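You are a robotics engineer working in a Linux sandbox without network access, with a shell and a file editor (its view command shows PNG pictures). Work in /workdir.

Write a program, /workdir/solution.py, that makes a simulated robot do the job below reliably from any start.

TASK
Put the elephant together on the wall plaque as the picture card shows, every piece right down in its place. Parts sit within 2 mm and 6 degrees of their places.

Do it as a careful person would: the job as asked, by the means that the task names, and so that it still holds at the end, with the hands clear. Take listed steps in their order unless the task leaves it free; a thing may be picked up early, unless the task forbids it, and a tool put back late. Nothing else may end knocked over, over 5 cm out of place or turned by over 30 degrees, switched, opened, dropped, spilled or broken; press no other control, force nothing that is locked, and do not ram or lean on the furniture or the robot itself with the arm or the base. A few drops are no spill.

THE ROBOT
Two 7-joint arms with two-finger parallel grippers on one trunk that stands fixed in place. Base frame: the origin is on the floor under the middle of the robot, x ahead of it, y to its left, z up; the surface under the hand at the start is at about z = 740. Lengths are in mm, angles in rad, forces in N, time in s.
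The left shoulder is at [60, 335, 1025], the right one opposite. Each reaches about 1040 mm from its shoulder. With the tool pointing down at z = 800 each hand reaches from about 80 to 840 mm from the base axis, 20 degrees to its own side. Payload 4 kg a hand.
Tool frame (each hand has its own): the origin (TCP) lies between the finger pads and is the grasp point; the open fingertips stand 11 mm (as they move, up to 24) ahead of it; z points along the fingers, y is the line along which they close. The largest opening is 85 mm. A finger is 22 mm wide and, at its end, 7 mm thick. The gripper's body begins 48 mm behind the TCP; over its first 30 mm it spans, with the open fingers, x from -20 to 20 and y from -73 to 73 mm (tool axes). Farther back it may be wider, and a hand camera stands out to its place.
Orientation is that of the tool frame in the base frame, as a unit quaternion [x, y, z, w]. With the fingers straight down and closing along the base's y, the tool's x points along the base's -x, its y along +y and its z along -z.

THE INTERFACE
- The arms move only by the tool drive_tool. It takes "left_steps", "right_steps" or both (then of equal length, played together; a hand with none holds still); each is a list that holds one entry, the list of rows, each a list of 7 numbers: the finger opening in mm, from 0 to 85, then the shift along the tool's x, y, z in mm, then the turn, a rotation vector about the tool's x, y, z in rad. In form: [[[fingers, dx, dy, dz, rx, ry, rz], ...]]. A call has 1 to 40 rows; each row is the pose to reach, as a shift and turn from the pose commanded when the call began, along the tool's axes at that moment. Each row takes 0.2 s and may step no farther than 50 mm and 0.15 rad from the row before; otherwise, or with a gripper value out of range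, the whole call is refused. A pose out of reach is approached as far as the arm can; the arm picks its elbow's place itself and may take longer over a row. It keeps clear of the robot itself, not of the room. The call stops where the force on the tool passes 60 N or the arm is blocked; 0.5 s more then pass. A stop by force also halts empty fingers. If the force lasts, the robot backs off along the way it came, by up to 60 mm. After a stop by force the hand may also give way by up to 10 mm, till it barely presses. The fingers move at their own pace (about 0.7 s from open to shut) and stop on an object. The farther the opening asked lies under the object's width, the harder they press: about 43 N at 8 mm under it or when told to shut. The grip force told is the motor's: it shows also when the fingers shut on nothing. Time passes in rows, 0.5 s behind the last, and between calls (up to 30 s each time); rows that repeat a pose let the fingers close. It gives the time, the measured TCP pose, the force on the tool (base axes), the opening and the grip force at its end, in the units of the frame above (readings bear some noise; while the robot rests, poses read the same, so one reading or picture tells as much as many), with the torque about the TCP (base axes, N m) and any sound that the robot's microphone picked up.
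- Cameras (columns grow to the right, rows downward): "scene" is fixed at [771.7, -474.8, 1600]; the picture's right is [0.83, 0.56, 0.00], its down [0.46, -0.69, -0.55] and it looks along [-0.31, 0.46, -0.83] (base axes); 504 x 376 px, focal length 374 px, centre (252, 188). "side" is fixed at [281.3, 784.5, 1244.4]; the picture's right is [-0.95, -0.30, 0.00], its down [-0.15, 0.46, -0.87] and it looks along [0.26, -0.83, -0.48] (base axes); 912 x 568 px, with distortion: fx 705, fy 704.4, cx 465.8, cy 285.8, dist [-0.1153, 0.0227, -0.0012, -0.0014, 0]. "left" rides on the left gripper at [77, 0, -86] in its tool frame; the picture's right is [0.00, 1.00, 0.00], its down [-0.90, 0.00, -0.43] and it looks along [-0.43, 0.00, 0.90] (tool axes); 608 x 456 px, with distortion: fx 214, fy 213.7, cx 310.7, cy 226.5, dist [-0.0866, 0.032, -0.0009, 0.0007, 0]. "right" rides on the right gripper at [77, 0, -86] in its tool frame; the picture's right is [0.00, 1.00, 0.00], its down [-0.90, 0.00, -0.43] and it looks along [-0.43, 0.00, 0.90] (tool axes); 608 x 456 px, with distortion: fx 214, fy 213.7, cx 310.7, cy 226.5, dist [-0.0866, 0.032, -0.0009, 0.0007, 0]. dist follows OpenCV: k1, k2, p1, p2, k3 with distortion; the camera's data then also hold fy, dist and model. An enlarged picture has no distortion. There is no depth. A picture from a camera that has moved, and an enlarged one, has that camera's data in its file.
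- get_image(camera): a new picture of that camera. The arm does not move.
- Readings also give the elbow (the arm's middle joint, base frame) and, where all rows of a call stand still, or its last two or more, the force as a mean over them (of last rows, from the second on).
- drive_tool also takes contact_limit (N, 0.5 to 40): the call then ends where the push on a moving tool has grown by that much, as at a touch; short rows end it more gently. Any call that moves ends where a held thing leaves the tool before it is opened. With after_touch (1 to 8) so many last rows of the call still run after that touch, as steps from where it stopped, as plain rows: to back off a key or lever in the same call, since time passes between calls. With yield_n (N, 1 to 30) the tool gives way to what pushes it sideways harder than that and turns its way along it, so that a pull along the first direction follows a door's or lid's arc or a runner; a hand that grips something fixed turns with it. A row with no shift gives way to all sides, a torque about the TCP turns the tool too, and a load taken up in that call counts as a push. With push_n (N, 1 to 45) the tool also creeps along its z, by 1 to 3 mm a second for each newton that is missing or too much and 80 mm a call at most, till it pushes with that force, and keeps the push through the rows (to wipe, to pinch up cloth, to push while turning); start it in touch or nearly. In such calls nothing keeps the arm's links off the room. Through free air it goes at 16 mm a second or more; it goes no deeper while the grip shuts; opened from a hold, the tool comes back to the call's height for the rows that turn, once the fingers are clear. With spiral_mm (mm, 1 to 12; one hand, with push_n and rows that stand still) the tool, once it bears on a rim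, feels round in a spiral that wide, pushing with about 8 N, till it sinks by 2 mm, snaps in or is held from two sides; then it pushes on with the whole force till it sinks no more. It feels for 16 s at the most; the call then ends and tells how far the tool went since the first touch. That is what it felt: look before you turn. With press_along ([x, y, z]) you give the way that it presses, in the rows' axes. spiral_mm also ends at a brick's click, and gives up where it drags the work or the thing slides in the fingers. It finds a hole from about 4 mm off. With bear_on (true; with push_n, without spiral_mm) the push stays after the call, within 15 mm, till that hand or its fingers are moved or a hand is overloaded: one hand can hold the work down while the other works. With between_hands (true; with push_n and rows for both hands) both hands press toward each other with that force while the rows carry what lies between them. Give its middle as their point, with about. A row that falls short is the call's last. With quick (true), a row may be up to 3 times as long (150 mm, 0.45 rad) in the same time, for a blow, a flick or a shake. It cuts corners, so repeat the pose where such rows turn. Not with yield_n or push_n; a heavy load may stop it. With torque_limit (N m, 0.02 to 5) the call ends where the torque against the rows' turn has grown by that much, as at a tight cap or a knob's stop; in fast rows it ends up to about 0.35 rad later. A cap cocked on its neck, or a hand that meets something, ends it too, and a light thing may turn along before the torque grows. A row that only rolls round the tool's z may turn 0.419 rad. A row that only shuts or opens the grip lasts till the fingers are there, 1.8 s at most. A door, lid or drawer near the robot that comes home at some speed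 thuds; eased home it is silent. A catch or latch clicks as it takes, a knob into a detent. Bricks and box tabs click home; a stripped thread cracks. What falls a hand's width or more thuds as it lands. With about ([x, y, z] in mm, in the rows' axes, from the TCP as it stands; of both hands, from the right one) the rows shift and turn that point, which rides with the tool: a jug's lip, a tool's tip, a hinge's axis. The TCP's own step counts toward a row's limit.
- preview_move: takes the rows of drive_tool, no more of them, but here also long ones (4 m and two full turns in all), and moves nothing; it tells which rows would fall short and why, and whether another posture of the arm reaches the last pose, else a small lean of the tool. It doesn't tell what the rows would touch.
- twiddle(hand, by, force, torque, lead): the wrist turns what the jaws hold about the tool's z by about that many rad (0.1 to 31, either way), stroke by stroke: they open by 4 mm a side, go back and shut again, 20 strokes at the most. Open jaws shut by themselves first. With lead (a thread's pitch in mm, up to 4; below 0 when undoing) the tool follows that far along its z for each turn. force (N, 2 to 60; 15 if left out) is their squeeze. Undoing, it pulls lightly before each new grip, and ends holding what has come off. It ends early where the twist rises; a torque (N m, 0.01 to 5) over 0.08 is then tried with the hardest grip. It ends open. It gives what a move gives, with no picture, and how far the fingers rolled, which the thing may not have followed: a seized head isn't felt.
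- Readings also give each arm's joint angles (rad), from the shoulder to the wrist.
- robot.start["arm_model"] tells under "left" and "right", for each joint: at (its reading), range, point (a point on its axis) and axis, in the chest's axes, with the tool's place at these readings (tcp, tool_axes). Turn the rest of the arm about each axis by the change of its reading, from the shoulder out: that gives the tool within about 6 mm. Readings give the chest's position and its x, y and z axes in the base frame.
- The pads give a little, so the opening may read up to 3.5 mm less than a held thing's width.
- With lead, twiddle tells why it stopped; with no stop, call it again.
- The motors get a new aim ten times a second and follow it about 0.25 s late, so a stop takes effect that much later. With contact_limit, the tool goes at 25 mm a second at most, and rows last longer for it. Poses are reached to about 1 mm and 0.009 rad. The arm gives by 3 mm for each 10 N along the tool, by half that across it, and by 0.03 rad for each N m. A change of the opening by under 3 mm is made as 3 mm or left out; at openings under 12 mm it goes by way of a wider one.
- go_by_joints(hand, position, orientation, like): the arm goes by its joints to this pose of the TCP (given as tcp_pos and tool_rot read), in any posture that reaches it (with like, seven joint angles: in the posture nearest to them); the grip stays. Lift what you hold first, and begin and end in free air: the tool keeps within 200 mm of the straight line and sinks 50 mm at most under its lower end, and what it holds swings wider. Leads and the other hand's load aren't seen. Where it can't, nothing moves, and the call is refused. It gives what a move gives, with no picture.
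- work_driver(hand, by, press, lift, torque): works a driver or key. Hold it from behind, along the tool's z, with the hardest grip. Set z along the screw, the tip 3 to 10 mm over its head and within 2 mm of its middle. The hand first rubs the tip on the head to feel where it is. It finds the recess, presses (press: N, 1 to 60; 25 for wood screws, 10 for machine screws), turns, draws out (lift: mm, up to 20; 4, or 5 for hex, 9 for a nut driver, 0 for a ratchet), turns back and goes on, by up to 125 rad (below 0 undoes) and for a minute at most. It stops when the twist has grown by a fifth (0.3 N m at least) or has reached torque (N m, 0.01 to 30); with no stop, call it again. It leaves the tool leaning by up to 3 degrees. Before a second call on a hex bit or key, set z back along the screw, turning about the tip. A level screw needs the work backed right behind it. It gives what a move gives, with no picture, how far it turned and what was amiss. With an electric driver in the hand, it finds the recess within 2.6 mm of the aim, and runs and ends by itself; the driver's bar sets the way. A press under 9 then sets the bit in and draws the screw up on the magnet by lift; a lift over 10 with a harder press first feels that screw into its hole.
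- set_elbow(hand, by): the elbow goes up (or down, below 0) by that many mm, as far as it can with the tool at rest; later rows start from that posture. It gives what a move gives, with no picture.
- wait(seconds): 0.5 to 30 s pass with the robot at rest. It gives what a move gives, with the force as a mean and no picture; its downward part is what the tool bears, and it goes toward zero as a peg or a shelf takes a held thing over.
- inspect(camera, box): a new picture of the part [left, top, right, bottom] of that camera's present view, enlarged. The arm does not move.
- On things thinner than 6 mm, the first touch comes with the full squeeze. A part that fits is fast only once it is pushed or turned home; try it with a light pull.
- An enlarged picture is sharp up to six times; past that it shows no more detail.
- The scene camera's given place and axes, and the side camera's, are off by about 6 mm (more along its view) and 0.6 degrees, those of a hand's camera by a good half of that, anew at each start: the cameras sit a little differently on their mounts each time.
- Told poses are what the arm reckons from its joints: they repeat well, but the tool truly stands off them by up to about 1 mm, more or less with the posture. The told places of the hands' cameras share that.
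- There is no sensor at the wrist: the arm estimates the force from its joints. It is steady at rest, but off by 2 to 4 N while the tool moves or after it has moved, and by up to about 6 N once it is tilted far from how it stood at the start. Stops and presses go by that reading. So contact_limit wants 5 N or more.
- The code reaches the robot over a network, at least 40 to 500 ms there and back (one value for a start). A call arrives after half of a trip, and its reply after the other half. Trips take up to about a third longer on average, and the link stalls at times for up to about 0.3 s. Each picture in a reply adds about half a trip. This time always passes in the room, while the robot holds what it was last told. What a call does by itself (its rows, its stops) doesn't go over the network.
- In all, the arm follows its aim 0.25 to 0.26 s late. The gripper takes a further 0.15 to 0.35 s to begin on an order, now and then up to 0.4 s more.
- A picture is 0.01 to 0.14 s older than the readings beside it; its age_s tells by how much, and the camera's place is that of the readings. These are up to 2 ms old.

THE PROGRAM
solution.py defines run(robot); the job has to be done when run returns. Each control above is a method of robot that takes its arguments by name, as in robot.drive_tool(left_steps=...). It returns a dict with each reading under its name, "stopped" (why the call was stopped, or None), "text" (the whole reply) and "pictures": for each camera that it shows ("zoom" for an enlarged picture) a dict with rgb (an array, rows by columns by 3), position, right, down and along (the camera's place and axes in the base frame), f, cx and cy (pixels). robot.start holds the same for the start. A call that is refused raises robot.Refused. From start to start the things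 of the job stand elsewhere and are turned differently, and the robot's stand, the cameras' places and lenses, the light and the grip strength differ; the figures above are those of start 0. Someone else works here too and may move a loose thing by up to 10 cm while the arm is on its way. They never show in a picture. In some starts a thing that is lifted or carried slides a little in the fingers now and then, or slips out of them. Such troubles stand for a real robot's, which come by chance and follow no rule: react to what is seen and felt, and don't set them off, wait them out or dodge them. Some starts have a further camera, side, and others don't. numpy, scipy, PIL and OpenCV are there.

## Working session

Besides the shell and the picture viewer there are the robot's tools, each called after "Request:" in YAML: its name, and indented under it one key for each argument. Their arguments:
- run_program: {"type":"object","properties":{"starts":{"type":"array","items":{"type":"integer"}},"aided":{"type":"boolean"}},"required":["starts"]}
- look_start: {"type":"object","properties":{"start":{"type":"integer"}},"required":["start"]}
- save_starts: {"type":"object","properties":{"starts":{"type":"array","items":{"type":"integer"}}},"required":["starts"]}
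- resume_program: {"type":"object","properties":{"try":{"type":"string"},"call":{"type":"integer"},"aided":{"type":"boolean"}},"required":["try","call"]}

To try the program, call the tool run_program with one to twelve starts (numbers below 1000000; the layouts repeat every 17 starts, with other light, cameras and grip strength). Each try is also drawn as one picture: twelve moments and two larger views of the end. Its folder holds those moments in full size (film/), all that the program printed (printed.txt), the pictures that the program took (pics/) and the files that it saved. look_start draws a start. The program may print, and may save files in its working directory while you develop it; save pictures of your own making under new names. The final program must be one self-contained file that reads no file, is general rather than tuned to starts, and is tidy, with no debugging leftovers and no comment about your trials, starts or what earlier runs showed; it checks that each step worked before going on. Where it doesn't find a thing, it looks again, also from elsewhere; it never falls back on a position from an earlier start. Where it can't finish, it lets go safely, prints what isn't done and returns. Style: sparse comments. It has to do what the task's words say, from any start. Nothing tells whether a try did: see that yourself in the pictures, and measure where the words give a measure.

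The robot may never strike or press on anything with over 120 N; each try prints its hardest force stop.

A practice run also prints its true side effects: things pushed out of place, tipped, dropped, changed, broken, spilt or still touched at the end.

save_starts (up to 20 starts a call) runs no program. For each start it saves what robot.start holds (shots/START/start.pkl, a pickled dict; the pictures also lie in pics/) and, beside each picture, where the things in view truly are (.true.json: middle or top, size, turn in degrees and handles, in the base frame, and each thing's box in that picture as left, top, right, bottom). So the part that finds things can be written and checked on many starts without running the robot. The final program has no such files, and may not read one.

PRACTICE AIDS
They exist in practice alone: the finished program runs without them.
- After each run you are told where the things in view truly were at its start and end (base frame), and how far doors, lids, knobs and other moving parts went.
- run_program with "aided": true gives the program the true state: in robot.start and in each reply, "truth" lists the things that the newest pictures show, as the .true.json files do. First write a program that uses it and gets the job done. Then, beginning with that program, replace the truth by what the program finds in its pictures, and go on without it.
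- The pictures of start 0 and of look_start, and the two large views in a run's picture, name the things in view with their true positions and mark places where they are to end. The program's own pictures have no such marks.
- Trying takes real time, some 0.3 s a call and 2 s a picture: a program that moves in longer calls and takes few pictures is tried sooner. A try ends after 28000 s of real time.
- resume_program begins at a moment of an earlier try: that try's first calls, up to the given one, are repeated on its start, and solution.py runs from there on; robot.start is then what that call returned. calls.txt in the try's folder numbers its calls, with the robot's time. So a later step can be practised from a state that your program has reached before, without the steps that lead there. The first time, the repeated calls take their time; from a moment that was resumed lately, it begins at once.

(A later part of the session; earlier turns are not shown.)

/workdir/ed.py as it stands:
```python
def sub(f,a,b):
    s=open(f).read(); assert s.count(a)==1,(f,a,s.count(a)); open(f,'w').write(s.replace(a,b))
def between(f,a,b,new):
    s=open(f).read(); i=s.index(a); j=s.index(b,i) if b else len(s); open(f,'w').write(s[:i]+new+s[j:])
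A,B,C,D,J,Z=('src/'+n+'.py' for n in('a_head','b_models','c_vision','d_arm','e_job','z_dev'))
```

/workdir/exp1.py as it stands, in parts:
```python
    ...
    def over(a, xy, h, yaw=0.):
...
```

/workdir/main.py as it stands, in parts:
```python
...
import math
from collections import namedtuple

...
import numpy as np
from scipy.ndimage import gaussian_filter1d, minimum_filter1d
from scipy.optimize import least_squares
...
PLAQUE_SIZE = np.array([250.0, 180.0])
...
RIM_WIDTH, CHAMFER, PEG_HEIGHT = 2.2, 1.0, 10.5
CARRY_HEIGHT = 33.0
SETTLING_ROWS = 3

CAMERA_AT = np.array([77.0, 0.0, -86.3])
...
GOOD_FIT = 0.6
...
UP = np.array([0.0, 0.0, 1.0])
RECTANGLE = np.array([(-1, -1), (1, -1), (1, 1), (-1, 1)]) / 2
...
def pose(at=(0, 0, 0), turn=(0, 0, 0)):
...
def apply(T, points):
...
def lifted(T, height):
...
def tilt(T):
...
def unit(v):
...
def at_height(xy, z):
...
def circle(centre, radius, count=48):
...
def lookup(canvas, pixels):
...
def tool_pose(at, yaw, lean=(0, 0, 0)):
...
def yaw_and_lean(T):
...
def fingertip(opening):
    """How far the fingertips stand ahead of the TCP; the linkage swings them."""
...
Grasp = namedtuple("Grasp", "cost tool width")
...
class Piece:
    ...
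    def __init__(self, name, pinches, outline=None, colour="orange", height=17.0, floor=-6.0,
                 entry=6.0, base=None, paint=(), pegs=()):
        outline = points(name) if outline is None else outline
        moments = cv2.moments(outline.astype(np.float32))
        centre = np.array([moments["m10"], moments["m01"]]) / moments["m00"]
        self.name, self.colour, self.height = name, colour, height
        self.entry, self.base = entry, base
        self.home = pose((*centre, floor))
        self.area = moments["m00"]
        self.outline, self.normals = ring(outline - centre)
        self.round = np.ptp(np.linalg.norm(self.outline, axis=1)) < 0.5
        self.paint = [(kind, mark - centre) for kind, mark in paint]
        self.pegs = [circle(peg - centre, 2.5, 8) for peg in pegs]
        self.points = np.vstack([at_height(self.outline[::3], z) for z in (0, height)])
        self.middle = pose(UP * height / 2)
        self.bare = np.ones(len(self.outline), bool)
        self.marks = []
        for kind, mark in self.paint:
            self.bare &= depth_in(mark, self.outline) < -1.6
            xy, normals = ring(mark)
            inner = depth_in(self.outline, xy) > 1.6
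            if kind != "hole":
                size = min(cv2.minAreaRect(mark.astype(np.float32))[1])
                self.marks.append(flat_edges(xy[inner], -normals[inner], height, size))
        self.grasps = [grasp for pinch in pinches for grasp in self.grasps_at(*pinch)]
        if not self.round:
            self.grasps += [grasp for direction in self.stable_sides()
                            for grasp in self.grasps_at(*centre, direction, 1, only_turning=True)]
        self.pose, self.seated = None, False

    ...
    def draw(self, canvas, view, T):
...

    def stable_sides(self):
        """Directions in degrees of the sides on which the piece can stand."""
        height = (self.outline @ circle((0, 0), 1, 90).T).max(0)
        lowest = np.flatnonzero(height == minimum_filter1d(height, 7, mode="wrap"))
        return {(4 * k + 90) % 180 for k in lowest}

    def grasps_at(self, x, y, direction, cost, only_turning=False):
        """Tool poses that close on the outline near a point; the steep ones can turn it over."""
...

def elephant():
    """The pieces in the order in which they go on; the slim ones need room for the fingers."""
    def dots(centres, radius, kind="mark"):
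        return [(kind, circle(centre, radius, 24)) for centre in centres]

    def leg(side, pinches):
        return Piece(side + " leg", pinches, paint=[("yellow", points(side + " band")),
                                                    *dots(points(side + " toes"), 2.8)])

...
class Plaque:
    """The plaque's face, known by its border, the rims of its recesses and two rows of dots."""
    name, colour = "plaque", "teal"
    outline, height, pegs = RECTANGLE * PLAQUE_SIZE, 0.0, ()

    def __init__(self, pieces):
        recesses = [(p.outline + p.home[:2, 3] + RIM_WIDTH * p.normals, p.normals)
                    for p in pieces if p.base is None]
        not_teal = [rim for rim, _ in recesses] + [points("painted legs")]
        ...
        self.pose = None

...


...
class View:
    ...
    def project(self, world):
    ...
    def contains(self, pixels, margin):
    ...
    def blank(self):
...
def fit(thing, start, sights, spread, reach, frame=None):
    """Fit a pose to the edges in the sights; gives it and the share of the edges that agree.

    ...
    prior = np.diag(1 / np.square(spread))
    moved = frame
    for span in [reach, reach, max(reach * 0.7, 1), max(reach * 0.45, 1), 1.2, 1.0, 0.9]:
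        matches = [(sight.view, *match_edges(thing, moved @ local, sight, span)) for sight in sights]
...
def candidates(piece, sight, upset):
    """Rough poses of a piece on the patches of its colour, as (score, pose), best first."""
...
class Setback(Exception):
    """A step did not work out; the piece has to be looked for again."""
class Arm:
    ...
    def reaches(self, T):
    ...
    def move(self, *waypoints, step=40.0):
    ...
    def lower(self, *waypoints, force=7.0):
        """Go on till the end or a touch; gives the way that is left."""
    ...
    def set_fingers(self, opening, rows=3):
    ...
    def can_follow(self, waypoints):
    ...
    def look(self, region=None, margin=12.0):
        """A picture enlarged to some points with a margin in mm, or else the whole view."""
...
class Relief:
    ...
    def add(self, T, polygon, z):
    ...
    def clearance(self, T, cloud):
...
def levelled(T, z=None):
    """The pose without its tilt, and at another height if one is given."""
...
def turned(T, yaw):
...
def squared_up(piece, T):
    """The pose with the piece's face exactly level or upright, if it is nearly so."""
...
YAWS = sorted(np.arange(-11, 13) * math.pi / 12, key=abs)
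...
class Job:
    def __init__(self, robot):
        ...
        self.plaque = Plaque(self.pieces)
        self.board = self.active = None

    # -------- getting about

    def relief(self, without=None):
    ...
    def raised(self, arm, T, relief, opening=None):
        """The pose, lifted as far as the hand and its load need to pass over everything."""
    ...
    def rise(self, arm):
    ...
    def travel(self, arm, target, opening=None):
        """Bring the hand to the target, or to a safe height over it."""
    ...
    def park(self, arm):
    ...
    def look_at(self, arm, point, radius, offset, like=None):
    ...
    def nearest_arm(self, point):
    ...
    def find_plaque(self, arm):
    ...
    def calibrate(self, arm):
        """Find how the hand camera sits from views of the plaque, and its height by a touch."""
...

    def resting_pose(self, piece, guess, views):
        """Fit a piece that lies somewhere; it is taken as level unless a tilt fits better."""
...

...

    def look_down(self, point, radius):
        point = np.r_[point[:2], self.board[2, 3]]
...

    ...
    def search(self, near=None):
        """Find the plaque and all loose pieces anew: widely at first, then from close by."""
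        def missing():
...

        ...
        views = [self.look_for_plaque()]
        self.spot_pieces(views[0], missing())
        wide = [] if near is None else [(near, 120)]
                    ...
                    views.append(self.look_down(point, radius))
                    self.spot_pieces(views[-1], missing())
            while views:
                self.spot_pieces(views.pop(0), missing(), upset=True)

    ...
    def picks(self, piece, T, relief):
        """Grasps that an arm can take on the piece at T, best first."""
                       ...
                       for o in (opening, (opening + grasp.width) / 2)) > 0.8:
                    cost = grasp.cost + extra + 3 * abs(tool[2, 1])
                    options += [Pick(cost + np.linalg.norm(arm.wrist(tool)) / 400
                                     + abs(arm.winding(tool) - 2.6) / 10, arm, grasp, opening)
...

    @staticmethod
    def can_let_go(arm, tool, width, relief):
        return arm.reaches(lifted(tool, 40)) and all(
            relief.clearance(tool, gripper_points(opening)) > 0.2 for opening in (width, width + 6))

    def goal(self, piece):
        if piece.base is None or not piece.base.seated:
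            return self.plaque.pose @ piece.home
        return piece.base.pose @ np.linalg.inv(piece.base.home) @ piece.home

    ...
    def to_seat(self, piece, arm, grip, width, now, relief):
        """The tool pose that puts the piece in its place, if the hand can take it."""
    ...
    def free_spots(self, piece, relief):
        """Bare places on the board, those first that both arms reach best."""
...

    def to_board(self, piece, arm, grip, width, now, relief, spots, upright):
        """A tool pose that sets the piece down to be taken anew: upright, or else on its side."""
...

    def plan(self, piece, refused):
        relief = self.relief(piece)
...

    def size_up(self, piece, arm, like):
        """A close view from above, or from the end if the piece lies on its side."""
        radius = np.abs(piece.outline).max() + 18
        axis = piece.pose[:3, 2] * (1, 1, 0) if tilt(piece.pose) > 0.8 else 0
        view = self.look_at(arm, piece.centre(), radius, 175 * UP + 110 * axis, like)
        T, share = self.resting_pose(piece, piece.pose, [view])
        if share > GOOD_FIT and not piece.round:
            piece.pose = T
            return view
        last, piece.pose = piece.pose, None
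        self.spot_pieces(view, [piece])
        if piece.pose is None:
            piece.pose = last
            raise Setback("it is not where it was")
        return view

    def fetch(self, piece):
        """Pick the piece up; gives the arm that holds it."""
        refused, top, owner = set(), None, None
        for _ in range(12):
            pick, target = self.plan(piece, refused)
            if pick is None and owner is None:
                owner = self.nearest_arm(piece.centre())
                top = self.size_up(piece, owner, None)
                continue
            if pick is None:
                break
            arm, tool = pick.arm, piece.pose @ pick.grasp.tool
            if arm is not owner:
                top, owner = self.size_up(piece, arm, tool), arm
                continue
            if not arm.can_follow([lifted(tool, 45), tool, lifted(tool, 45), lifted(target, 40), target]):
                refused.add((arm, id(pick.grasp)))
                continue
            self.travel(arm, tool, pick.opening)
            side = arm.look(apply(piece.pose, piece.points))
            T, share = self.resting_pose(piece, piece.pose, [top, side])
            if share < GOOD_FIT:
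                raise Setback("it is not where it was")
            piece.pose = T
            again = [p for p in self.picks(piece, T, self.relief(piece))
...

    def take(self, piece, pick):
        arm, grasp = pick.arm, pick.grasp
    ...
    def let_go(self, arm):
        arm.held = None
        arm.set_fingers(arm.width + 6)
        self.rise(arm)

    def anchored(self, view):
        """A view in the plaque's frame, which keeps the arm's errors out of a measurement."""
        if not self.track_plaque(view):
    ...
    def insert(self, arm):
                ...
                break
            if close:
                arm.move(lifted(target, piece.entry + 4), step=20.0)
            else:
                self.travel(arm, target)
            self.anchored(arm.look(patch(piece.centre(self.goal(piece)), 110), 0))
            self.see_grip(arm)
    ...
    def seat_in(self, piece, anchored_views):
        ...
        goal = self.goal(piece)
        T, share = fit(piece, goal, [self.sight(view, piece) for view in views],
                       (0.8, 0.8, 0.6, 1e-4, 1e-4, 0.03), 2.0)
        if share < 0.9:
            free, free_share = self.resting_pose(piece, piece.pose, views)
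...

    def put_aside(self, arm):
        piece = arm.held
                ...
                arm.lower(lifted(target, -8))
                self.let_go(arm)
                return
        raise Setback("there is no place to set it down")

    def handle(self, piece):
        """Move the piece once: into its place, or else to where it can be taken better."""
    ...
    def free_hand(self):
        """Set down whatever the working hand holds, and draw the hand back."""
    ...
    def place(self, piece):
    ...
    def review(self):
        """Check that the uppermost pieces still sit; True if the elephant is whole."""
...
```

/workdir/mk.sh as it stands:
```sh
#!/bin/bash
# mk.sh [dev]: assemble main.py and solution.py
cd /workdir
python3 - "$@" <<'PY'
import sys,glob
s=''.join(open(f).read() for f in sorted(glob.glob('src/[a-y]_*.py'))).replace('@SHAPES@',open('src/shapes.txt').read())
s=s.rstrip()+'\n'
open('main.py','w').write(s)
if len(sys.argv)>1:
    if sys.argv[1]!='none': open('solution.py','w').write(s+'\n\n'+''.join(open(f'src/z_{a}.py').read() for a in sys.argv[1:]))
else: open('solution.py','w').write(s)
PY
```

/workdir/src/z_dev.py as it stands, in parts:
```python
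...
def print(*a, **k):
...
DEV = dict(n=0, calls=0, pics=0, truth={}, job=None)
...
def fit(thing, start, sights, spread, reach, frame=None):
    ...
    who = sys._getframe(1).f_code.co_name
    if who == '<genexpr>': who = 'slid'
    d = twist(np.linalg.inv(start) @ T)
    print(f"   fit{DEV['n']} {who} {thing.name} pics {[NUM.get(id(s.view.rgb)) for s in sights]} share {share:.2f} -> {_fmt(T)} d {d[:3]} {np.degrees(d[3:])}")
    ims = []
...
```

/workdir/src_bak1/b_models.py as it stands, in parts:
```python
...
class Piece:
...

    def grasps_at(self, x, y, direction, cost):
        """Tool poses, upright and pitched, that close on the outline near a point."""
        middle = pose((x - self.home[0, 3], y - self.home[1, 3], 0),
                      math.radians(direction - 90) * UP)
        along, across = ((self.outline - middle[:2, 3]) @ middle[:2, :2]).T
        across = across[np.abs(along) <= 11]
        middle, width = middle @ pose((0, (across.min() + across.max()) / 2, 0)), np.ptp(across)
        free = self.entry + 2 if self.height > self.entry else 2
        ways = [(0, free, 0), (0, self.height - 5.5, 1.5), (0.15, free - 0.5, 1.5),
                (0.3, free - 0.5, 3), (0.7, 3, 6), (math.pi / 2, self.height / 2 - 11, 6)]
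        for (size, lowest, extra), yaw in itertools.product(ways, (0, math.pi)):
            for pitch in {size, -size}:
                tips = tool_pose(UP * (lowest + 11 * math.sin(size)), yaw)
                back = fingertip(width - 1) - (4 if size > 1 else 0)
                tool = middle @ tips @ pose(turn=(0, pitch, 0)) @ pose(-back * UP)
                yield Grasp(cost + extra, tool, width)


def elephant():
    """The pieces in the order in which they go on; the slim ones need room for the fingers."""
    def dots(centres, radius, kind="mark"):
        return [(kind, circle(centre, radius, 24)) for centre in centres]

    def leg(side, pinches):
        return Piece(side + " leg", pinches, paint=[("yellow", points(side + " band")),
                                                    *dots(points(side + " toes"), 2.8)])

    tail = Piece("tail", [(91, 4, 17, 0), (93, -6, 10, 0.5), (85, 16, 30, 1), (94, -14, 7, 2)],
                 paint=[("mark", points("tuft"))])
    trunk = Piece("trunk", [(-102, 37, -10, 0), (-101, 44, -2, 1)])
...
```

View /workdir/v/ov.png

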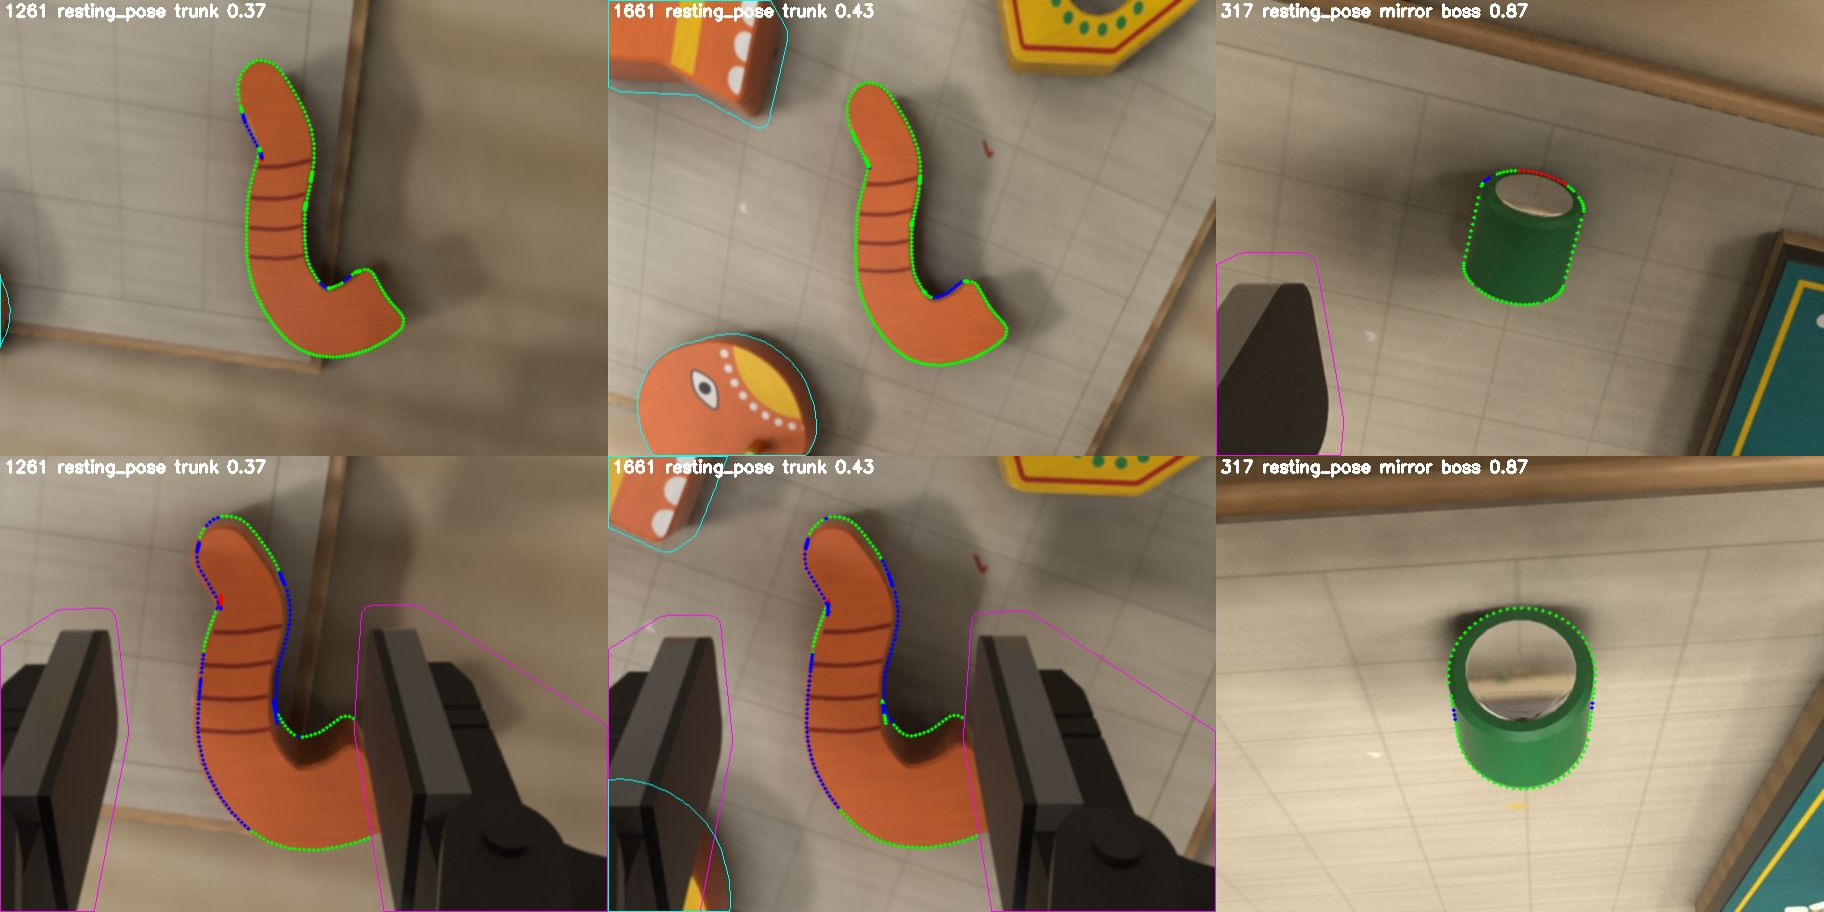

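```bash
cd /workdir && cat > /tmp/e3.py <<'EOF'
exec(open('ed.py').read())
sub(B,'''        if not self.round:
            self.grasps += [grasp for direction in self.stable_sides()
                            for grasp in self.grasps_at(*centre, direction, 1, only_turning=True)]
''','''        self.grasps += self.face_grasps()
''')
between(B,'    def stable_sides(','def elephant():','''    def grasps_at(self, x, y, direction, cost):
        """Tool poses that close on the outline near a point; the steep ones can turn it over."""
        middle = pose((x - self.home[0, 3], y - self.home[1, 3], 0),
                      math.radians(direction - 90) * UP)
        along, across = ((self.outline - middle[:2, 3]) @ middle[:2, :2]).T
        across = across[np.abs(along) <= 11]
        middle, width = middle @ pose((0, (across.min() + across.max()) / 2, 0)), np.ptp(across)
        free = self.entry + 2 if self.height > self.entry else 2
        # Pitch, height of the fingertips' middle, how far they reach past the point, and cost.
        ways = [(0, free, 0, 0), (0, self.height - 5.5, 0, 1.5), (0.15, free + 1.1, 0, 1.5),
                (0.3, free + 2.8, 0, 3), (0.7, 10, 0, 6), (0.7, 11, -3, 7),
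                (math.pi / 2, self.height / 2, 4, 6), (math.pi - 0.7, self.height - 10, 0, 6)]
        for (size, z, past, extra), yaw in itertools.product(ways, (0, math.pi)):
            for pitch in {size, -size}:
                tips = middle @ tool_pose(z * UP, yaw) @ pose(turn=(0, pitch, 0))
                yield Grasp(cost + extra, tips @ pose((past - fingertip(width - 1)) * UP), width)

    def face_grasps(self):
        """Tool poses that close on the two faces, for a piece that lies on its side."""
        for down, side in itertools.product(at_height(circle((0, 0), 1, 24), 0), (UP, -UP)):
            axes = pose(self.middle[:3, 3], np.transpose([np.cross(side, down), side, down]))
            along, _, depth = (at_height(self.outline, 0) @ axes[:3, :3]).T
            first = depth[np.abs(along) < 6].min()
            tips = max(first + 7, min(first + 14, depth.max() - 12))
            yield Grasp(9 if self.round else 2, axes @ pose((tips - fingertip(self.height)) * UP),
                        self.height)


''')
sub(A,'import gaussian_filter1d, minimum_filter1d','import gaussian_filter1d')
sub(B,'''    outline, height, pegs = RECTANGLE * PLAQUE_SIZE, 0.0, ()
''','''    outline, height, pegs, round = RECTANGLE * PLAQUE_SIZE, 0.0, (), False
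''')
sub(C,'''    moved = frame
''','''    if thing.round:
        prior[3:, 3:] += 1e7 * np.outer(local[:3, 2], local[:3, 2])
    moved = frame
''')
between(J,'    def resting_pose(','    def look_down(','''    def sights(self, piece, guess, views):
        """Of two views the first is shifted, so that the arm's errors don't make their rays miss."""
        sights = [self.sight(view, piece) for view in views]
        if len(views) == 2:
            centres = [piece.centre(fit(piece, guess, [sight], (3, 3, 2, 0.03, 0.03, 0.1), 3.0)[0])
                       for sight in sights]
            across = unit(np.cross(centres[0] - views[0].eye, centres[1] - views[1].eye))
            miss = np.clip((centres[1] - centres[0]) @ across, -1.5, 1.5)
            sights[0] = sights[0]._replace(view=views[0].moved(pose(miss * across)))
        return sights

    def resting_pose(self, piece, guess, views):
        """Fit a piece that lies somewhere; it is taken as level unless a tilt fits better."""
        sights = self.sights(piece, guess, views)
        T, share = fit(piece, guess, sights, (5, 5, 3, 0.15, 0.15, 0.15), 5.0)
        if share < 0.9:
            T, share = max((T, share), fit(piece, T, sights, (3, 3, 2, 0.1, 0.1, 0.1), 3.0),
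                           key=lambda result: result[1])
        level = squared_up(piece, T)
        if level is None:
            return T, share
        level, level_share = fit(piece, level, sights, (2, 2, 2, 1e-4, 1e-4, 0.05), 2.5,
                                 pose(piece.centre(level)))
        return (level, level_share) if level_share > share - 0.06 else (T, share)

    def spot_pieces(self, views, wanted, upset=False):
        """Give poses to those of the wanted pieces that are seen; upset also tries toppled ones."""
        view, fits = views[-1], []
        for piece in wanted:
            toppled = upset or piece.round
            rough = candidates(piece, self.sight(view, piece), toppled)
            for score, guess in rough[:10 if toppled else 2]:
                T, share = self.resting_pose(piece, guess, views)
                shown = view.contains(view.project(apply(T, piece.points)), 0).mean()
                if (share > GOOD_FIT + 0.1 and shown > 0.8
                        and np.linalg.norm(piece.centre(T) - piece.centre(guess)) < 15):
                    fits.append((share + score - 0.04 * tilt(T), piece, T))
        taken = view.blank()
        for _, piece, T in sorted(fits, key=lambda entry: -entry[0]):
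            if piece.pose is None and not lookup(taken, view.project(piece.centre(T)[None])):
                piece.pose = T
                piece.draw(taken, view, T)

''')
sub(J,'self.spot_pieces(views[0], missing())','self.spot_pieces(views, missing())')
sub(J,'self.spot_pieces(views[-1], missing())','self.spot_pieces(views[-1:], missing())')
sub(J,'self.spot_pieces(views.pop(0), missing(), upset=True)','self.spot_pieces([views.pop(0)], missing(), upset=True)')
sub(J,'''                    cost = grasp.cost + extra + 3 * abs(tool[2, 1])
''','''                    cost = (grasp.cost + extra + 3 * abs(tool[2, 1]) + 6 * (1 + tool[2, 2])
                            + 2 * self.misses[id(grasp)])
''')
sub(J,'''        self.board = self.active = None
''','''        self.board = self.active = None
        self.misses = Counter()
''')
sub(A,'import namedtuple','import Counter, namedtuple')
between(J,'    def to_board(','    def plan(','''    def on_board(self, piece, arm, grip, width, attitude, relief, spots):
        """Poses of the piece, in some attitude but turned any way, in which the arm can leave it."""
        if (attitude @ np.linalg.inv(grip))[2, 2] > -0.55:
            return
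        for spot, yaw in itertools.product(spots, YAWS):
            T = turned(attitude, yaw)
            cloud = apply(T, piece.points)
            T[:3, 3] += spot - np.r_[piece.centre(T)[:2], cloud[:, 2].min()]
            if (self.can_let_go(arm, T @ np.linalg.inv(grip), width, relief)
                    and relief.clearance(T, piece.points * (1.15, 1.15, 1)) > -1):
                yield T

    def can_seat_from(self, piece, T, relief):
        return any(self.to_seat(piece, pick.arm, np.linalg.inv(pick.grasp.tool), pick.grasp.width,
                                T @ pick.grasp.tool, relief) is not None
                   for pick in self.picks(piece, T, relief))

    def routes(self, piece, relief, to_seat):
        """Where to take a piece, in order of merit, as functions that give a tool pose or None."""
        def seat(*hold):
            return self.to_seat(piece, *hold, relief)

        def board(arm, grip, width, attitude, suits):
            poses = self.on_board(piece, arm, grip, width, attitude, relief, spots)
            return next((T @ np.linalg.inv(grip) for T in poses if suits(T)), None)

        def face_up(arm, grip, width, now, anywhere=False):
            if abs(grip[1, 2]) > 0.9:
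                # Held by its faces, it is leant over till it will settle on its back.
                leaning = tool_pose((0, 0, 0), 0) @ pose(turn=(-LEAN * grip[1, 2], 0, 0)) @ grip
                return board(arm, grip, width, leaning, lambda T: True)
            return board(arm, grip, width, levelled(now @ grip),
                         lambda T: anywhere or self.can_seat_from(piece, T, relief))

        def on_side(arm, grip, width, now):
            down = unit(grip[2, :3] * (1, 1, 0))
            return board(arm, grip, width, pose(turn=np.array([UP, np.cross(UP, down), -down])),
                         lambda T: tilt(piece.pose) > 2.3
                         or T[:3, 2] @ unit(arm.shoulder - T[:3, 3]) > 0.8)

        if to_seat:
            yield seat
        spots = self.free_spots(piece, relief)
        yield face_up
        if tilt(piece.pose) > 0.8:
            yield on_side
        if not to_seat:
            yield lambda *hold: face_up(*hold, anywhere=True)

''')
sub(A,'CARRY_HEIGHT = 33.0\n','CARRY_HEIGHT = 33.0\nLEAN = 0.82\n')
between(J,'    def size_up(','    def take(','''    def size_up(self, piece, arm, like):
        """Measure the piece from close above, or from both sides if it has toppled."""
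        centre, radius = piece.centre(), np.abs(piece.outline).max() + 18
        toppled = tilt(piece.pose) > 0.5
        axis = unit(piece.pose[:3, 2] * (1, 1, 0) + (0, 0.01, 0))
        views = [self.look_at(arm, centre, radius, 175 * UP + aside * axis, like)
                 for aside in ((-100, 100) if toppled else [0])]
        last = piece.pose
        piece.pose, share = self.resting_pose(piece, last, views)
        if share < GOOD_FIT or toppled or piece.round:
            piece.pose = None
            self.spot_pieces(views, [piece], toppled)
        if piece.pose is None:
            piece.pose = last
            raise Setback("it is not where it was")
        return views[-1]

    def fetch(self, piece):
        """Pick the piece up; gives the arm that holds it."""
        refused, top, looker = set(), None, None
        for _ in range(20):
            pick, target = self.plan(piece, refused)
            if pick is None and looker is None:
                looker = self.nearest_arm(piece.centre())
                top = self.size_up(piece, looker, None)
                continue
            if pick is None:
                break
            arm, tool = pick.arm, piece.pose @ pick.grasp.tool
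            if not arm.can_follow([lifted(tool, 45), tool, lifted(tool, 45), lifted(target, 40), target]):
                refused.add((arm, id(pick.grasp)))
                continue
            if arm is not looker:
                top, looker = self.size_up(piece, arm, tool), arm
                continue
            self.travel(arm, tool, pick.opening)
            T, share = self.resting_pose(piece, piece.pose,
                                         [top, arm.look(apply(piece.pose, piece.points))])
            if share < GOOD_FIT:
                self.misses[id(pick.grasp)] += 1
                raise Setback("it is not where it was")
            piece.pose = T
            for again in self.picks(piece, T, self.relief(piece)):
                if again.grasp is pick.grasp and again.arm is arm:
                    self.misses[id(pick.grasp)] += 1
                    self.take(piece, again)
                    self.misses[id(pick.grasp)] -= 1
                    return arm
            refused.add((arm, id(pick.grasp)))
        raise Setback("there is no way to take it")

''')
sub(J,'''        arm.held = None
        arm.set_fingers(arm.width + 6)
        self.rise(arm)
''','''        arm.held = None
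        arm.set_fingers(arm.width + 6)
        if abs(arm.tool[2, 1]) > 0.5:
            arm.move(arm.tool @ pose(-35 * UP), step=10.0)
        self.rise(arm)
''')
sub(J,'''            if close:
                arm.move(lifted(target, piece.entry + 4), step=20.0)
            else:
                self.travel(arm, target)
''','''            if not close:
                self.travel(arm, target)
            elif arm.lower(lifted(target, piece.entry + 4), force=10.0) < 4:
                arm.move(lifted(target, piece.entry + 4))
            else:
                raise Setback("something lies on its place")
''')
sub(J,'''        T, share = fit(piece, goal, [self.sight(view, piece) for view in views],
                       (0.8, 0.8, 0.6, 1e-4, 1e-4, 0.03), 2.0)
''','''        T, share = fit(piece, goal, self.sights(piece, goal, views),
                       (0.8, 0.8, 0.6, 1e-4, 1e-4, 0.03), 2.0)
''')
sub(J,'''                self.let_go(arm)
                return
        raise Setback("there is no place''','''                self.let_go(arm)
                if abs(target[2, 1]) > 0.5:
                    piece.pose = self.laid_flat(piece)
                return
        raise Setback("there is no place''')
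sub(J,'''    def put_aside(self, arm):''','''    @staticmethod
    def laid_flat(piece):
        """Where a piece comes to rest that leans on the edge of its back."""
        cloud = apply(piece.pose, piece.points)
        edge = pose(cloud[cloud[:, 2].argmin()])
        fall = pose(turn=-tilt(piece.pose) * unit(np.cross(UP, piece.pose[:3, 2])))
        return edge @ fall @ np.linalg.inv(edge) @ piece.pose

    def put_aside(self, arm):''')
sub(Z,"    if who == '<genexpr>': who = 'slid'\n","    if who == '<genexpr>': who = 'slid'\n    if who == 'sights': return T, share\n")
open('src/z_drop.py','w').write('''
# ---- practice: topple some pieces first
_assemble = Job.assemble
def assemble(self):
    self.park(self.arms[1]); self.active = self.arms[0]
    self.find_plaque(self.arms[0]); self.board = self.plaque.pose
    for arm in self.arms: self.calibrate(arm)
    self.search()
    rng = np.random.default_rng(int(abs(self.robot.start['pictures']['scene']['rgb'].sum())) % 100000)
    for i in rng.permutation(DROP)[:4]:
        piece = self.pieces[i]
        try:
            if piece.pose is None or tilt(piece.pose) > .5: continue
            ready, self.ready = self.ready, lambda p: False
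            try: arm = self.fetch(piece)
            finally: del self.ready
            spot = piece.centre() if rng.random() < .6 else apply(self.plaque.pose, (rng.uniform(-90, 90), rng.uniform(-50, 50), 0))
            for _ in range(60):
                way = rng.uniform(0, 2*math.pi); lean = rng.uniform(.7, 1.15)
                T = tool_pose(np.r_[spot[:2], 800], yaw_and_lean(arm.tool)[0] + rng.uniform(-.7, .7), (lean*math.cos(way), lean*math.sin(way), 0))
                T = self.raised(arm, T, self.relief(piece))
                if arm.reaches(T) and arm.can_follow([T]): break
            self.travel(arm, T); arm.held = None; arm.set_fingers(arm.width + 25); piece.pose = None
            arm.move(arm.tool @ pose(-30*UP))
            print('DROPPED', piece.name, np.round(spot))
            arm.move(lifted(tool_pose(arm.tool[:3, 3], yaw_and_lean(arm.tool)[0]), 40))
        except Setback as e:
            print('DROP failed', e); self.free_hand()
    for p in self.pieces: p.pose = None
    print('GO', DEV['calls'])
    for _ in range(ROUNDS):
        for piece in self.pieces:
            if not piece.seated and (piece.base is None or piece.base.seated): self.place(piece)
        if self.review(): return
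Job.assemble = assemble
DROP = [0, 0, 1, 4, 5, 8, 8, 6, 2]
ATTEMPTS, ROUNDS = 7, 1
''')
EOF
python3 /tmp/e3.py && ./mk.sh dev drop && python3 - <<'EOF'
exec(open('main.py').read())
p=elephant()[0]
for g in p.grasps[-4:]:
    grip=np.linalg.inv(g.tool); L=tool_pose((0,0,0),0)@pose(turn=(-LEAN*grip[1,2],0,0))@grip
    print(np.linalg.det(g.tool).round(2), grip[1,2].round(2), math.degrees(tilt(L)))
EOF
```

```text
1.0 1.0 43.01746079927252
1.0 -1.0 43.01746079927252
1.0 1.0 43.01746079927252
1.0 -1.0 43.01746079927252
```

Request:
run_program:
  starts: [15,8,9,10,11,12]
  aided: true

```text
start 15: the program ran to its end; ended at 1067 s after 584 calls; force stops 0; side effects: none; picture: runs/012_start15/film.png
truly, at the start (base frame, mm): body piece middle [586.0, 257.0, 762.0], turned -70.0 degrees; head piece middle [536.0, -172.0, 762.0], turned -139.0 degrees; trunk piece middle [568.0, -296.0, 756.0], turned -80.0 degrees; front leg piece middle [661.0, 372.0, 756.0], turned -159.0 degrees; hind leg piece middle [632.0, -138.0, 756.0], turned -17.0 degrees; tail piece middle [737.0, 210.0, 756.0], turned -7.0 degrees; ear piece middle [797.0, 319.0, 753.0], turned 125.0 degrees; saddle cloth piece middle [684.0, -236.0, 753.0], turned -55.0 degrees; mirror boss middle [793.0, -270.0, 757.0], turned 176.0 degrees; wall plaque middle [640.0, 40.0, 754.0], turned -90.0 degrees; cream project board middle [690.0, 40.0, 744.0], turned -90.0 degrees
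truly, at the end (base frame, mm): body piece middle [656.0, 19.0, 768.0], turned -90.0 degrees; head piece middle [669.0, 90.0, 768.0], turned -90.0 degrees; trunk piece middle [669.0, 130.0, 762.0], turned -89.0 degrees; front leg piece middle [601.0, 51.0, 762.0], turned -90.0 degrees; hind leg piece middle [602.0, -20.0, 762.0], turned -90.0 degrees; tail piece middle [641.0, -51.0, 769.0], turned 144.0 degrees; ear piece middle [666.0, 73.0, 776.0], turned -90.0 degrees; saddle cloth piece middle [659.0, 14.0, 776.0], turned -90.0 degrees; mirror boss middle [654.0, 14.0, 780.0], turned 176.0 degrees
DROPPED ear [796. 317. 798.]
DROP failed the arm was stopped on its way
DROPPED tail [679.  95. 760.]
GO 94
tail: it slipped out of the fingers; looking again
tail: it is not where it was; looking again
tail: it is not where it was; looking again
tail: it is not where it was; looking again
tail: it is not where it was; looking again
tail: it is not where it was; looking again
body: there is no way to take it; looking again
hind leg: there is no way to take it; looking again
ear: there is no way to take it; looking again
Not in place: tail
calls 584 pics 176 cpu 654.94552273

start 8: the program ran to its end; ended at 992 s after 574 calls; force stops 0; side effects: none; picture: runs/012_start8/film.png
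truly, at the start (base frame, mm): body piece middle [501.0, 242.0, 762.0], turned -27.0 degrees; head piece middle [530.0, -150.0, 762.0], turned -140.0 degrees; trunk piece middle [551.0, -301.0, 756.0], turned -153.0 degrees; front leg piece middle [610.0, 336.0, 756.0], turned -10.0 degrees; hind leg piece middle [640.0, -156.0, 756.0], turned 100.0 degrees; tail piece middle [640.0, 243.0, 756.0], turned -57.0 degrees; ear piece middle [739.0, 256.0, 753.0], turned -73.0 degrees; saddle cloth piece middle [715.0, -249.0, 753.0], turned -75.0 degrees; mirror boss middle [451.0, -146.0, 750.0], turned 85.0 degrees; wall plaque middle [590.0, 40.0, 754.0], turned -90.0 degrees; cream project board middle [640.0, 40.0, 744.0], turned -90.0 degrees
truly, at the end (base frame, mm): body piece middle [606.0, 19.0, 768.0], turned -90.0 degrees; head piece middle [619.0, 90.0, 768.0], turned -90.0 degrees; trunk piece middle [619.0, 130.0, 762.0], turned -90.0 degrees; front leg piece middle [654.0, 328.0, 761.0], turned -10.0 degrees; hind leg piece middle [552.0, -21.0, 762.0], turned -90.0 degrees; tail piece middle [593.0, -46.0, 762.0], turned -90.0 degrees; ear piece middle [615.0, 74.0, 776.0], turned -90.0 degrees; saddle cloth piece middle [609.0, 15.0, 776.0], turned -90.0 degrees; mirror boss middle [451.0, -146.0, 750.0], turned 85.0 degrees
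DROPPED tail [642. 241. 801.]
DROP failed it is not where it was
DROPPED front leg [610. 335. 801.]
GO 78
body: there is no way to take it; looking again
front leg: there is no way to take it; looking again
front leg: there is no way to take it; looking again
front leg: there is no way to take it; looking again
front leg: there is no way to take it; looking again
front leg: there is no way to take it; looking again
front leg: there is no way to take it; looking again
front leg: there is no way to take it; looking again
mirror boss: there is no way to take it; looking again
mirror boss: there is no way to take it; looking again
mirror boss: there is no way to take it; looking again
mirror boss: there is no way to take it; looking again
mirror boss: there is no way to take it; looking again
mirror boss: there is no way to take it; looking again
mirror boss: there is no way to take it; looking again
Not in place: front leg, mirror boss
calls 574 pics 174 cpu 216.752613386

start 9: the program ran to its end; ended at 1385 s after 665 calls; force stops 0; side effects: none; picture: runs/012_start9/film.png
truly, at the start (base frame, mm): body piece middle [522.0, 291.0, 762.0], turned 103.0 degrees; head piece middle [510.0, -169.0, 762.0], turned -176.0 degrees; trunk piece middle [517.0, -264.0, 756.0], turned 112.0 degrees; front leg piece middle [597.0, 375.0, 756.0], turned 26.0 degrees; hind leg piece middle [615.0, -146.0, 756.0], turned 50.0 degrees; tail piece middle [626.0, 223.0, 756.0], turned -125.0 degrees; ear piece middle [739.0, 307.0, 753.0], turned -6.0 degrees; saddle cloth piece middle [659.0, -291.0, 753.0], turned -135.0 degrees; mirror boss middle [653.0, -211.0, 757.0], turned 111.0 degrees; wall plaque middle [590.0, 40.0, 754.0], turned -90.0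 degrees; cream project board middle [640.0, 40.0, 744.0], turned -90.0 degrees
truly, at the end (base frame, mm): body piece middle [522.0, 291.0, 762.0], turned 103.0 degrees; head piece middle [510.0, -169.0, 762.0], turned -176.0 degrees; trunk piece middle [604.0, 45.0, 767.0], turned 110.0 degrees; front leg piece middle [551.0, 52.0, 762.0], turned -90.0 degrees; hind leg piece middle [552.0, -21.0, 762.0], turned -90.0 degrees; tail piece middle [598.0, 197.0, 759.0], turned 160.0 degrees; ear piece middle [739.0, 307.0, 753.0], turned -6.0 degrees; saddle cloth piece middle [659.0, -291.0, 753.0], turned -135.0 degrees; mirror boss middle [690.0, -202.0, 758.0], turned 54.0 degrees
DROPPED tail [625. 220. 801.]
DROPPED mirror boss [ 653. -210.  801.]
DROPPED trunk [585.   3. 759.]
DROPPED hind leg [627.  -3. 759.]
GO 102
tail: there is no way to take it; looking again
tail: it is not where it was; looking again
tail: there is no way to take it; looking again
tail: the fingers did not close on it; looking again
tail: the fingers did not close on it; looking again
tail: there is no way to take it; looking again
tail: there is no place to set it down; looking again
trunk: there is no way to take it; looking again
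trunk: there is no way to take it; looking again
trunk: there is no way to take it; looking again
trunk: there is no way to take it; looking again
trunk: there is no way to take it; looking again
trunk: there is no way to take it; looking again
trunk: there is no way to take it; looking again
trunk: there is no way to take it; looking again
trunk: there is no way to take it; looking again
trunk: there is no way to take it; looking again
trunk: there is no way to take it; looking again
trunk: there is no way to take it; looking again
trunk: there is no way to take it; looking again
trunk: there is no way to take it; looking again
trunk: there is no way to take it; looking again
trunk: there is no way to take it; looking again
trunk: there is no way to take it; looking again
trunk: there is no way to take it; looking again
trunk: there is no way to take it; looking again
trunk: there is no way to take it; looking again
trunk: there is no way to take it; looking again
front leg: it slipped out of the fingers; looking again
hind leg: it is not where it was; looking again
hind leg: it is not where it was; looking again
hind leg: it is not where it was; looking again
Not in place: tail, trunk, head, body, ear, saddle cloth, mirror boss
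calls 665 pics 208 cpu 398.276718172

start 10: the program ran to its end; ended at 885 s after 548 calls; force stops 0; side effects: ep head is still touched; picture: runs/012_start10/film.png
truly, at the start (base frame, mm): body piece middle [463.0, 235.0, 760.0], turned -47.0 degrees; head piece middle [485.0, -144.0, 762.0], turned -44.0 degrees; trunk piece middle [490.0, -308.0, 754.0], turned 144.0 degrees; front leg piece middle [610.0, 336.0, 756.0], turned -10.0 degrees; hind leg piece middle [658.0, -177.0, 756.0], turned 127.0 degrees; tail piece middle [626.0, 223.0, 756.0], turned -125.0 degrees; ear piece middle [702.0, 271.0, 753.0], turned -119.0 degrees; saddle cloth piece middle [669.0, -253.0, 753.0], turned 5.0 degrees; mirror boss middle [773.0, -232.0, 757.0], turned -125.0 degrees; wall plaque middle [590.0, 40.0, 754.0], turned -90.0 degrees; cream project board middle [640.0, 40.0, 744.0], turned -90.0 degrees
truly, at the end (base frame, mm): body piece middle [606.0, 20.0, 768.0], turned -90.0 degrees; head piece middle [185.0, 6.0, 750.0], turned 0.0 degrees; trunk piece middle [620.0, 130.0, 762.0], turned -90.0 degrees; front leg piece middle [551.0, 52.0, 762.0], turned -90.0 degrees; hind leg piece middle [552.0, -21.0, 762.0], turned -90.0 degrees; tail piece middle [592.0, -46.0, 762.0], turned -90.0 degrees; ear piece middle [702.0, 271.0, 753.0], turned -119.0 degrees; saddle cloth piece middle [609.0, 16.0, 776.0], turned -90.0 degrees; mirror boss middle [827.0, -275.0, 750.0], turned 90.0 degrees
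DROP failed it is not where it was
DROPPED mirror boss [ 774. -232.  802.]
DROPPED trunk [ 500. -306.  809.]
DROPPED head [ 486. -144.  801.]
GO 94
The head cannot be found.
mirror boss: it is not where it was; looking again
mirror boss: it is not where it was; looking again
mirror boss: there is no way to take it; looking again
mirror boss: it is not where it was; looking again
mirror boss: there is no way to take it; looking again
mirror boss: it is not where it was; looking again
The mirror boss cannot be found.
Not in place: head, ear, mirror boss
calls 548 pics 197 cpu 78.958972709

start 11: the program ran to its end; ended at 774 s after 428 calls; force stops 0; side effects: none; picture: runs/012_start11/film.png
truly, at the start (base frame, mm): body piece middle [501.0, 285.0, 762.0], turned -156.0 degrees; head piece middle [503.0, -160.0, 762.0], turned 104.0 degrees; trunk piece middle [486.0, -246.0, 756.0], turned 104.0 degrees; front leg piece middle [604.0, 379.0, 756.0], turned -52.0 degrees; hind leg piece middle [615.0, -146.0, 756.0], turned 50.0 degrees; tail piece middle [693.0, 203.0, 756.0], turned -105.0 degrees; ear piece middle [743.0, 269.0, 753.0], turned -156.0 degrees; saddle cloth piece middle [634.0, -235.0, 753.0], turned -55.0 degrees; mirror boss middle [711.0, -228.0, 757.0], turned -109.0 degrees; wall plaque middle [590.0, 40.0, 754.0], turned -90.0 degrees; cream project board middle [640.0, 40.0, 744.0], turned -90.0 degrees
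truly, at the end (base frame, mm): body piece middle [607.0, 19.0, 768.0], turned -90.0 degrees; head piece middle [619.0, 90.0, 768.0], turned -90.0 degrees; trunk piece middle [620.0, 130.0, 762.0], turned -90.0 degrees; front leg piece middle [551.0, 52.0, 762.0], turned -90.0 degrees; hind leg piece middle [552.0, -21.0, 762.0], turned -90.0 degrees; tail piece middle [593.0, -46.0, 762.0], turned -90.0 degrees; ear piece middle [615.0, 73.0, 776.0], turned -91.0 degrees; saddle cloth piece middle [610.0, 15.0, 776.0], turned -90.0 degrees; mirror boss middle [605.0, 15.0, 780.0], turned -118.0 degrees
DROPPED head [ 503. -160.  801.]
DROPPED mirror boss [ 711. -228.  802.]
DROPPED trunk [ 494. -250.  801.]
GO 84
body: there is no way to take it; looking again
mirror boss: there is no way to take it; looking again
The elephant is together.
calls 428 pics 128 cpu 61.133972595

start 12: the program ran to its end; ended at 1329 s after 620 calls; force stops 0; side effects: none; picture: runs/012_start12/film.png
truly, at the start (base frame, mm): body piece middle [553.0, 243.0, 762.0], turned 167.0 degrees; head piece middle [542.0, -190.0, 762.0], turned -38.0 degrees; trunk piece middle [604.0, -292.0, 756.0], turned -65.0 degrees; front leg piece middle [653.0, 324.0, 756.0], turned 164.0 degrees; hind leg piece middle [660.0, -212.0, 756.0], turned -124.0 degrees; tail piece middle [676.0, 173.0, 756.0], turned -125.0 degrees; ear piece middle [774.0, 216.0, 753.0], turned 170.0 degrees; saddle cloth piece middle [728.0, -335.0, 753.0], turned -3.0 degrees; mirror boss middle [757.0, -273.0, 757.0], turned -102.0 degrees; wall plaque middle [640.0, -10.0, 754.0], turned -90.0 degrees; cream project board middle [690.0, -10.0, 744.0], turned -90.0 degrees
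truly, at the end (base frame, mm): body piece middle [656.0, -31.0, 768.0], turned -90.0 degrees; head piece middle [669.0, 39.0, 768.0], turned -90.0 degrees; trunk piece middle [669.0, 80.0, 762.0], turned -90.0 degrees; front leg piece middle [601.0, 1.0, 762.0], turned -90.0 degrees; hind leg piece middle [643.0, -198.0, 756.0], turned 143.0 degrees; tail piece middle [661.0, 137.0, 759.0], turned 165.0 degrees; ear piece middle [665.0, 23.0, 776.0], turned -90.0 degrees; saddle cloth piece middle [658.0, -35.0, 776.0], turned -91.0 degrees; mirror boss middle [653.0, -35.0, 780.0], turned -64.0 degrees
DROPPED hind leg [ 660. -213.  801.]
DROPPED tail [675. 169. 802.]
DROPPED mirror boss [ 757. -274.  803.]
DROPPED ear [774. 213. 798.]
GO 103
tail: there is no way to take it; looking again
tail: it is not where it was; looking again
tail: there is no way to take it; looking again
tail: it is not where it was; looking again
tail: it is not where it was; looking again
tail: the fingers did not close on it; looking again
tail: there is no way to take it; looking again
hind leg: there is no way to take it; looking again
hind leg: there is no way to take it; looking again
hind leg: there is no way to take it; looking again
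hind leg: there is no way to take it; looking again
hind leg: there is no way to take it; looking again
hind leg: there is no way to take it; looking again
hind leg: there is no way to take it; looking again
mirror boss: it is not right down in its place; looking again
mirror boss: it is not right down in its place; looking again
Not in place: tail, hind leg
calls 620 pics 203 cpu 268.87874465
```

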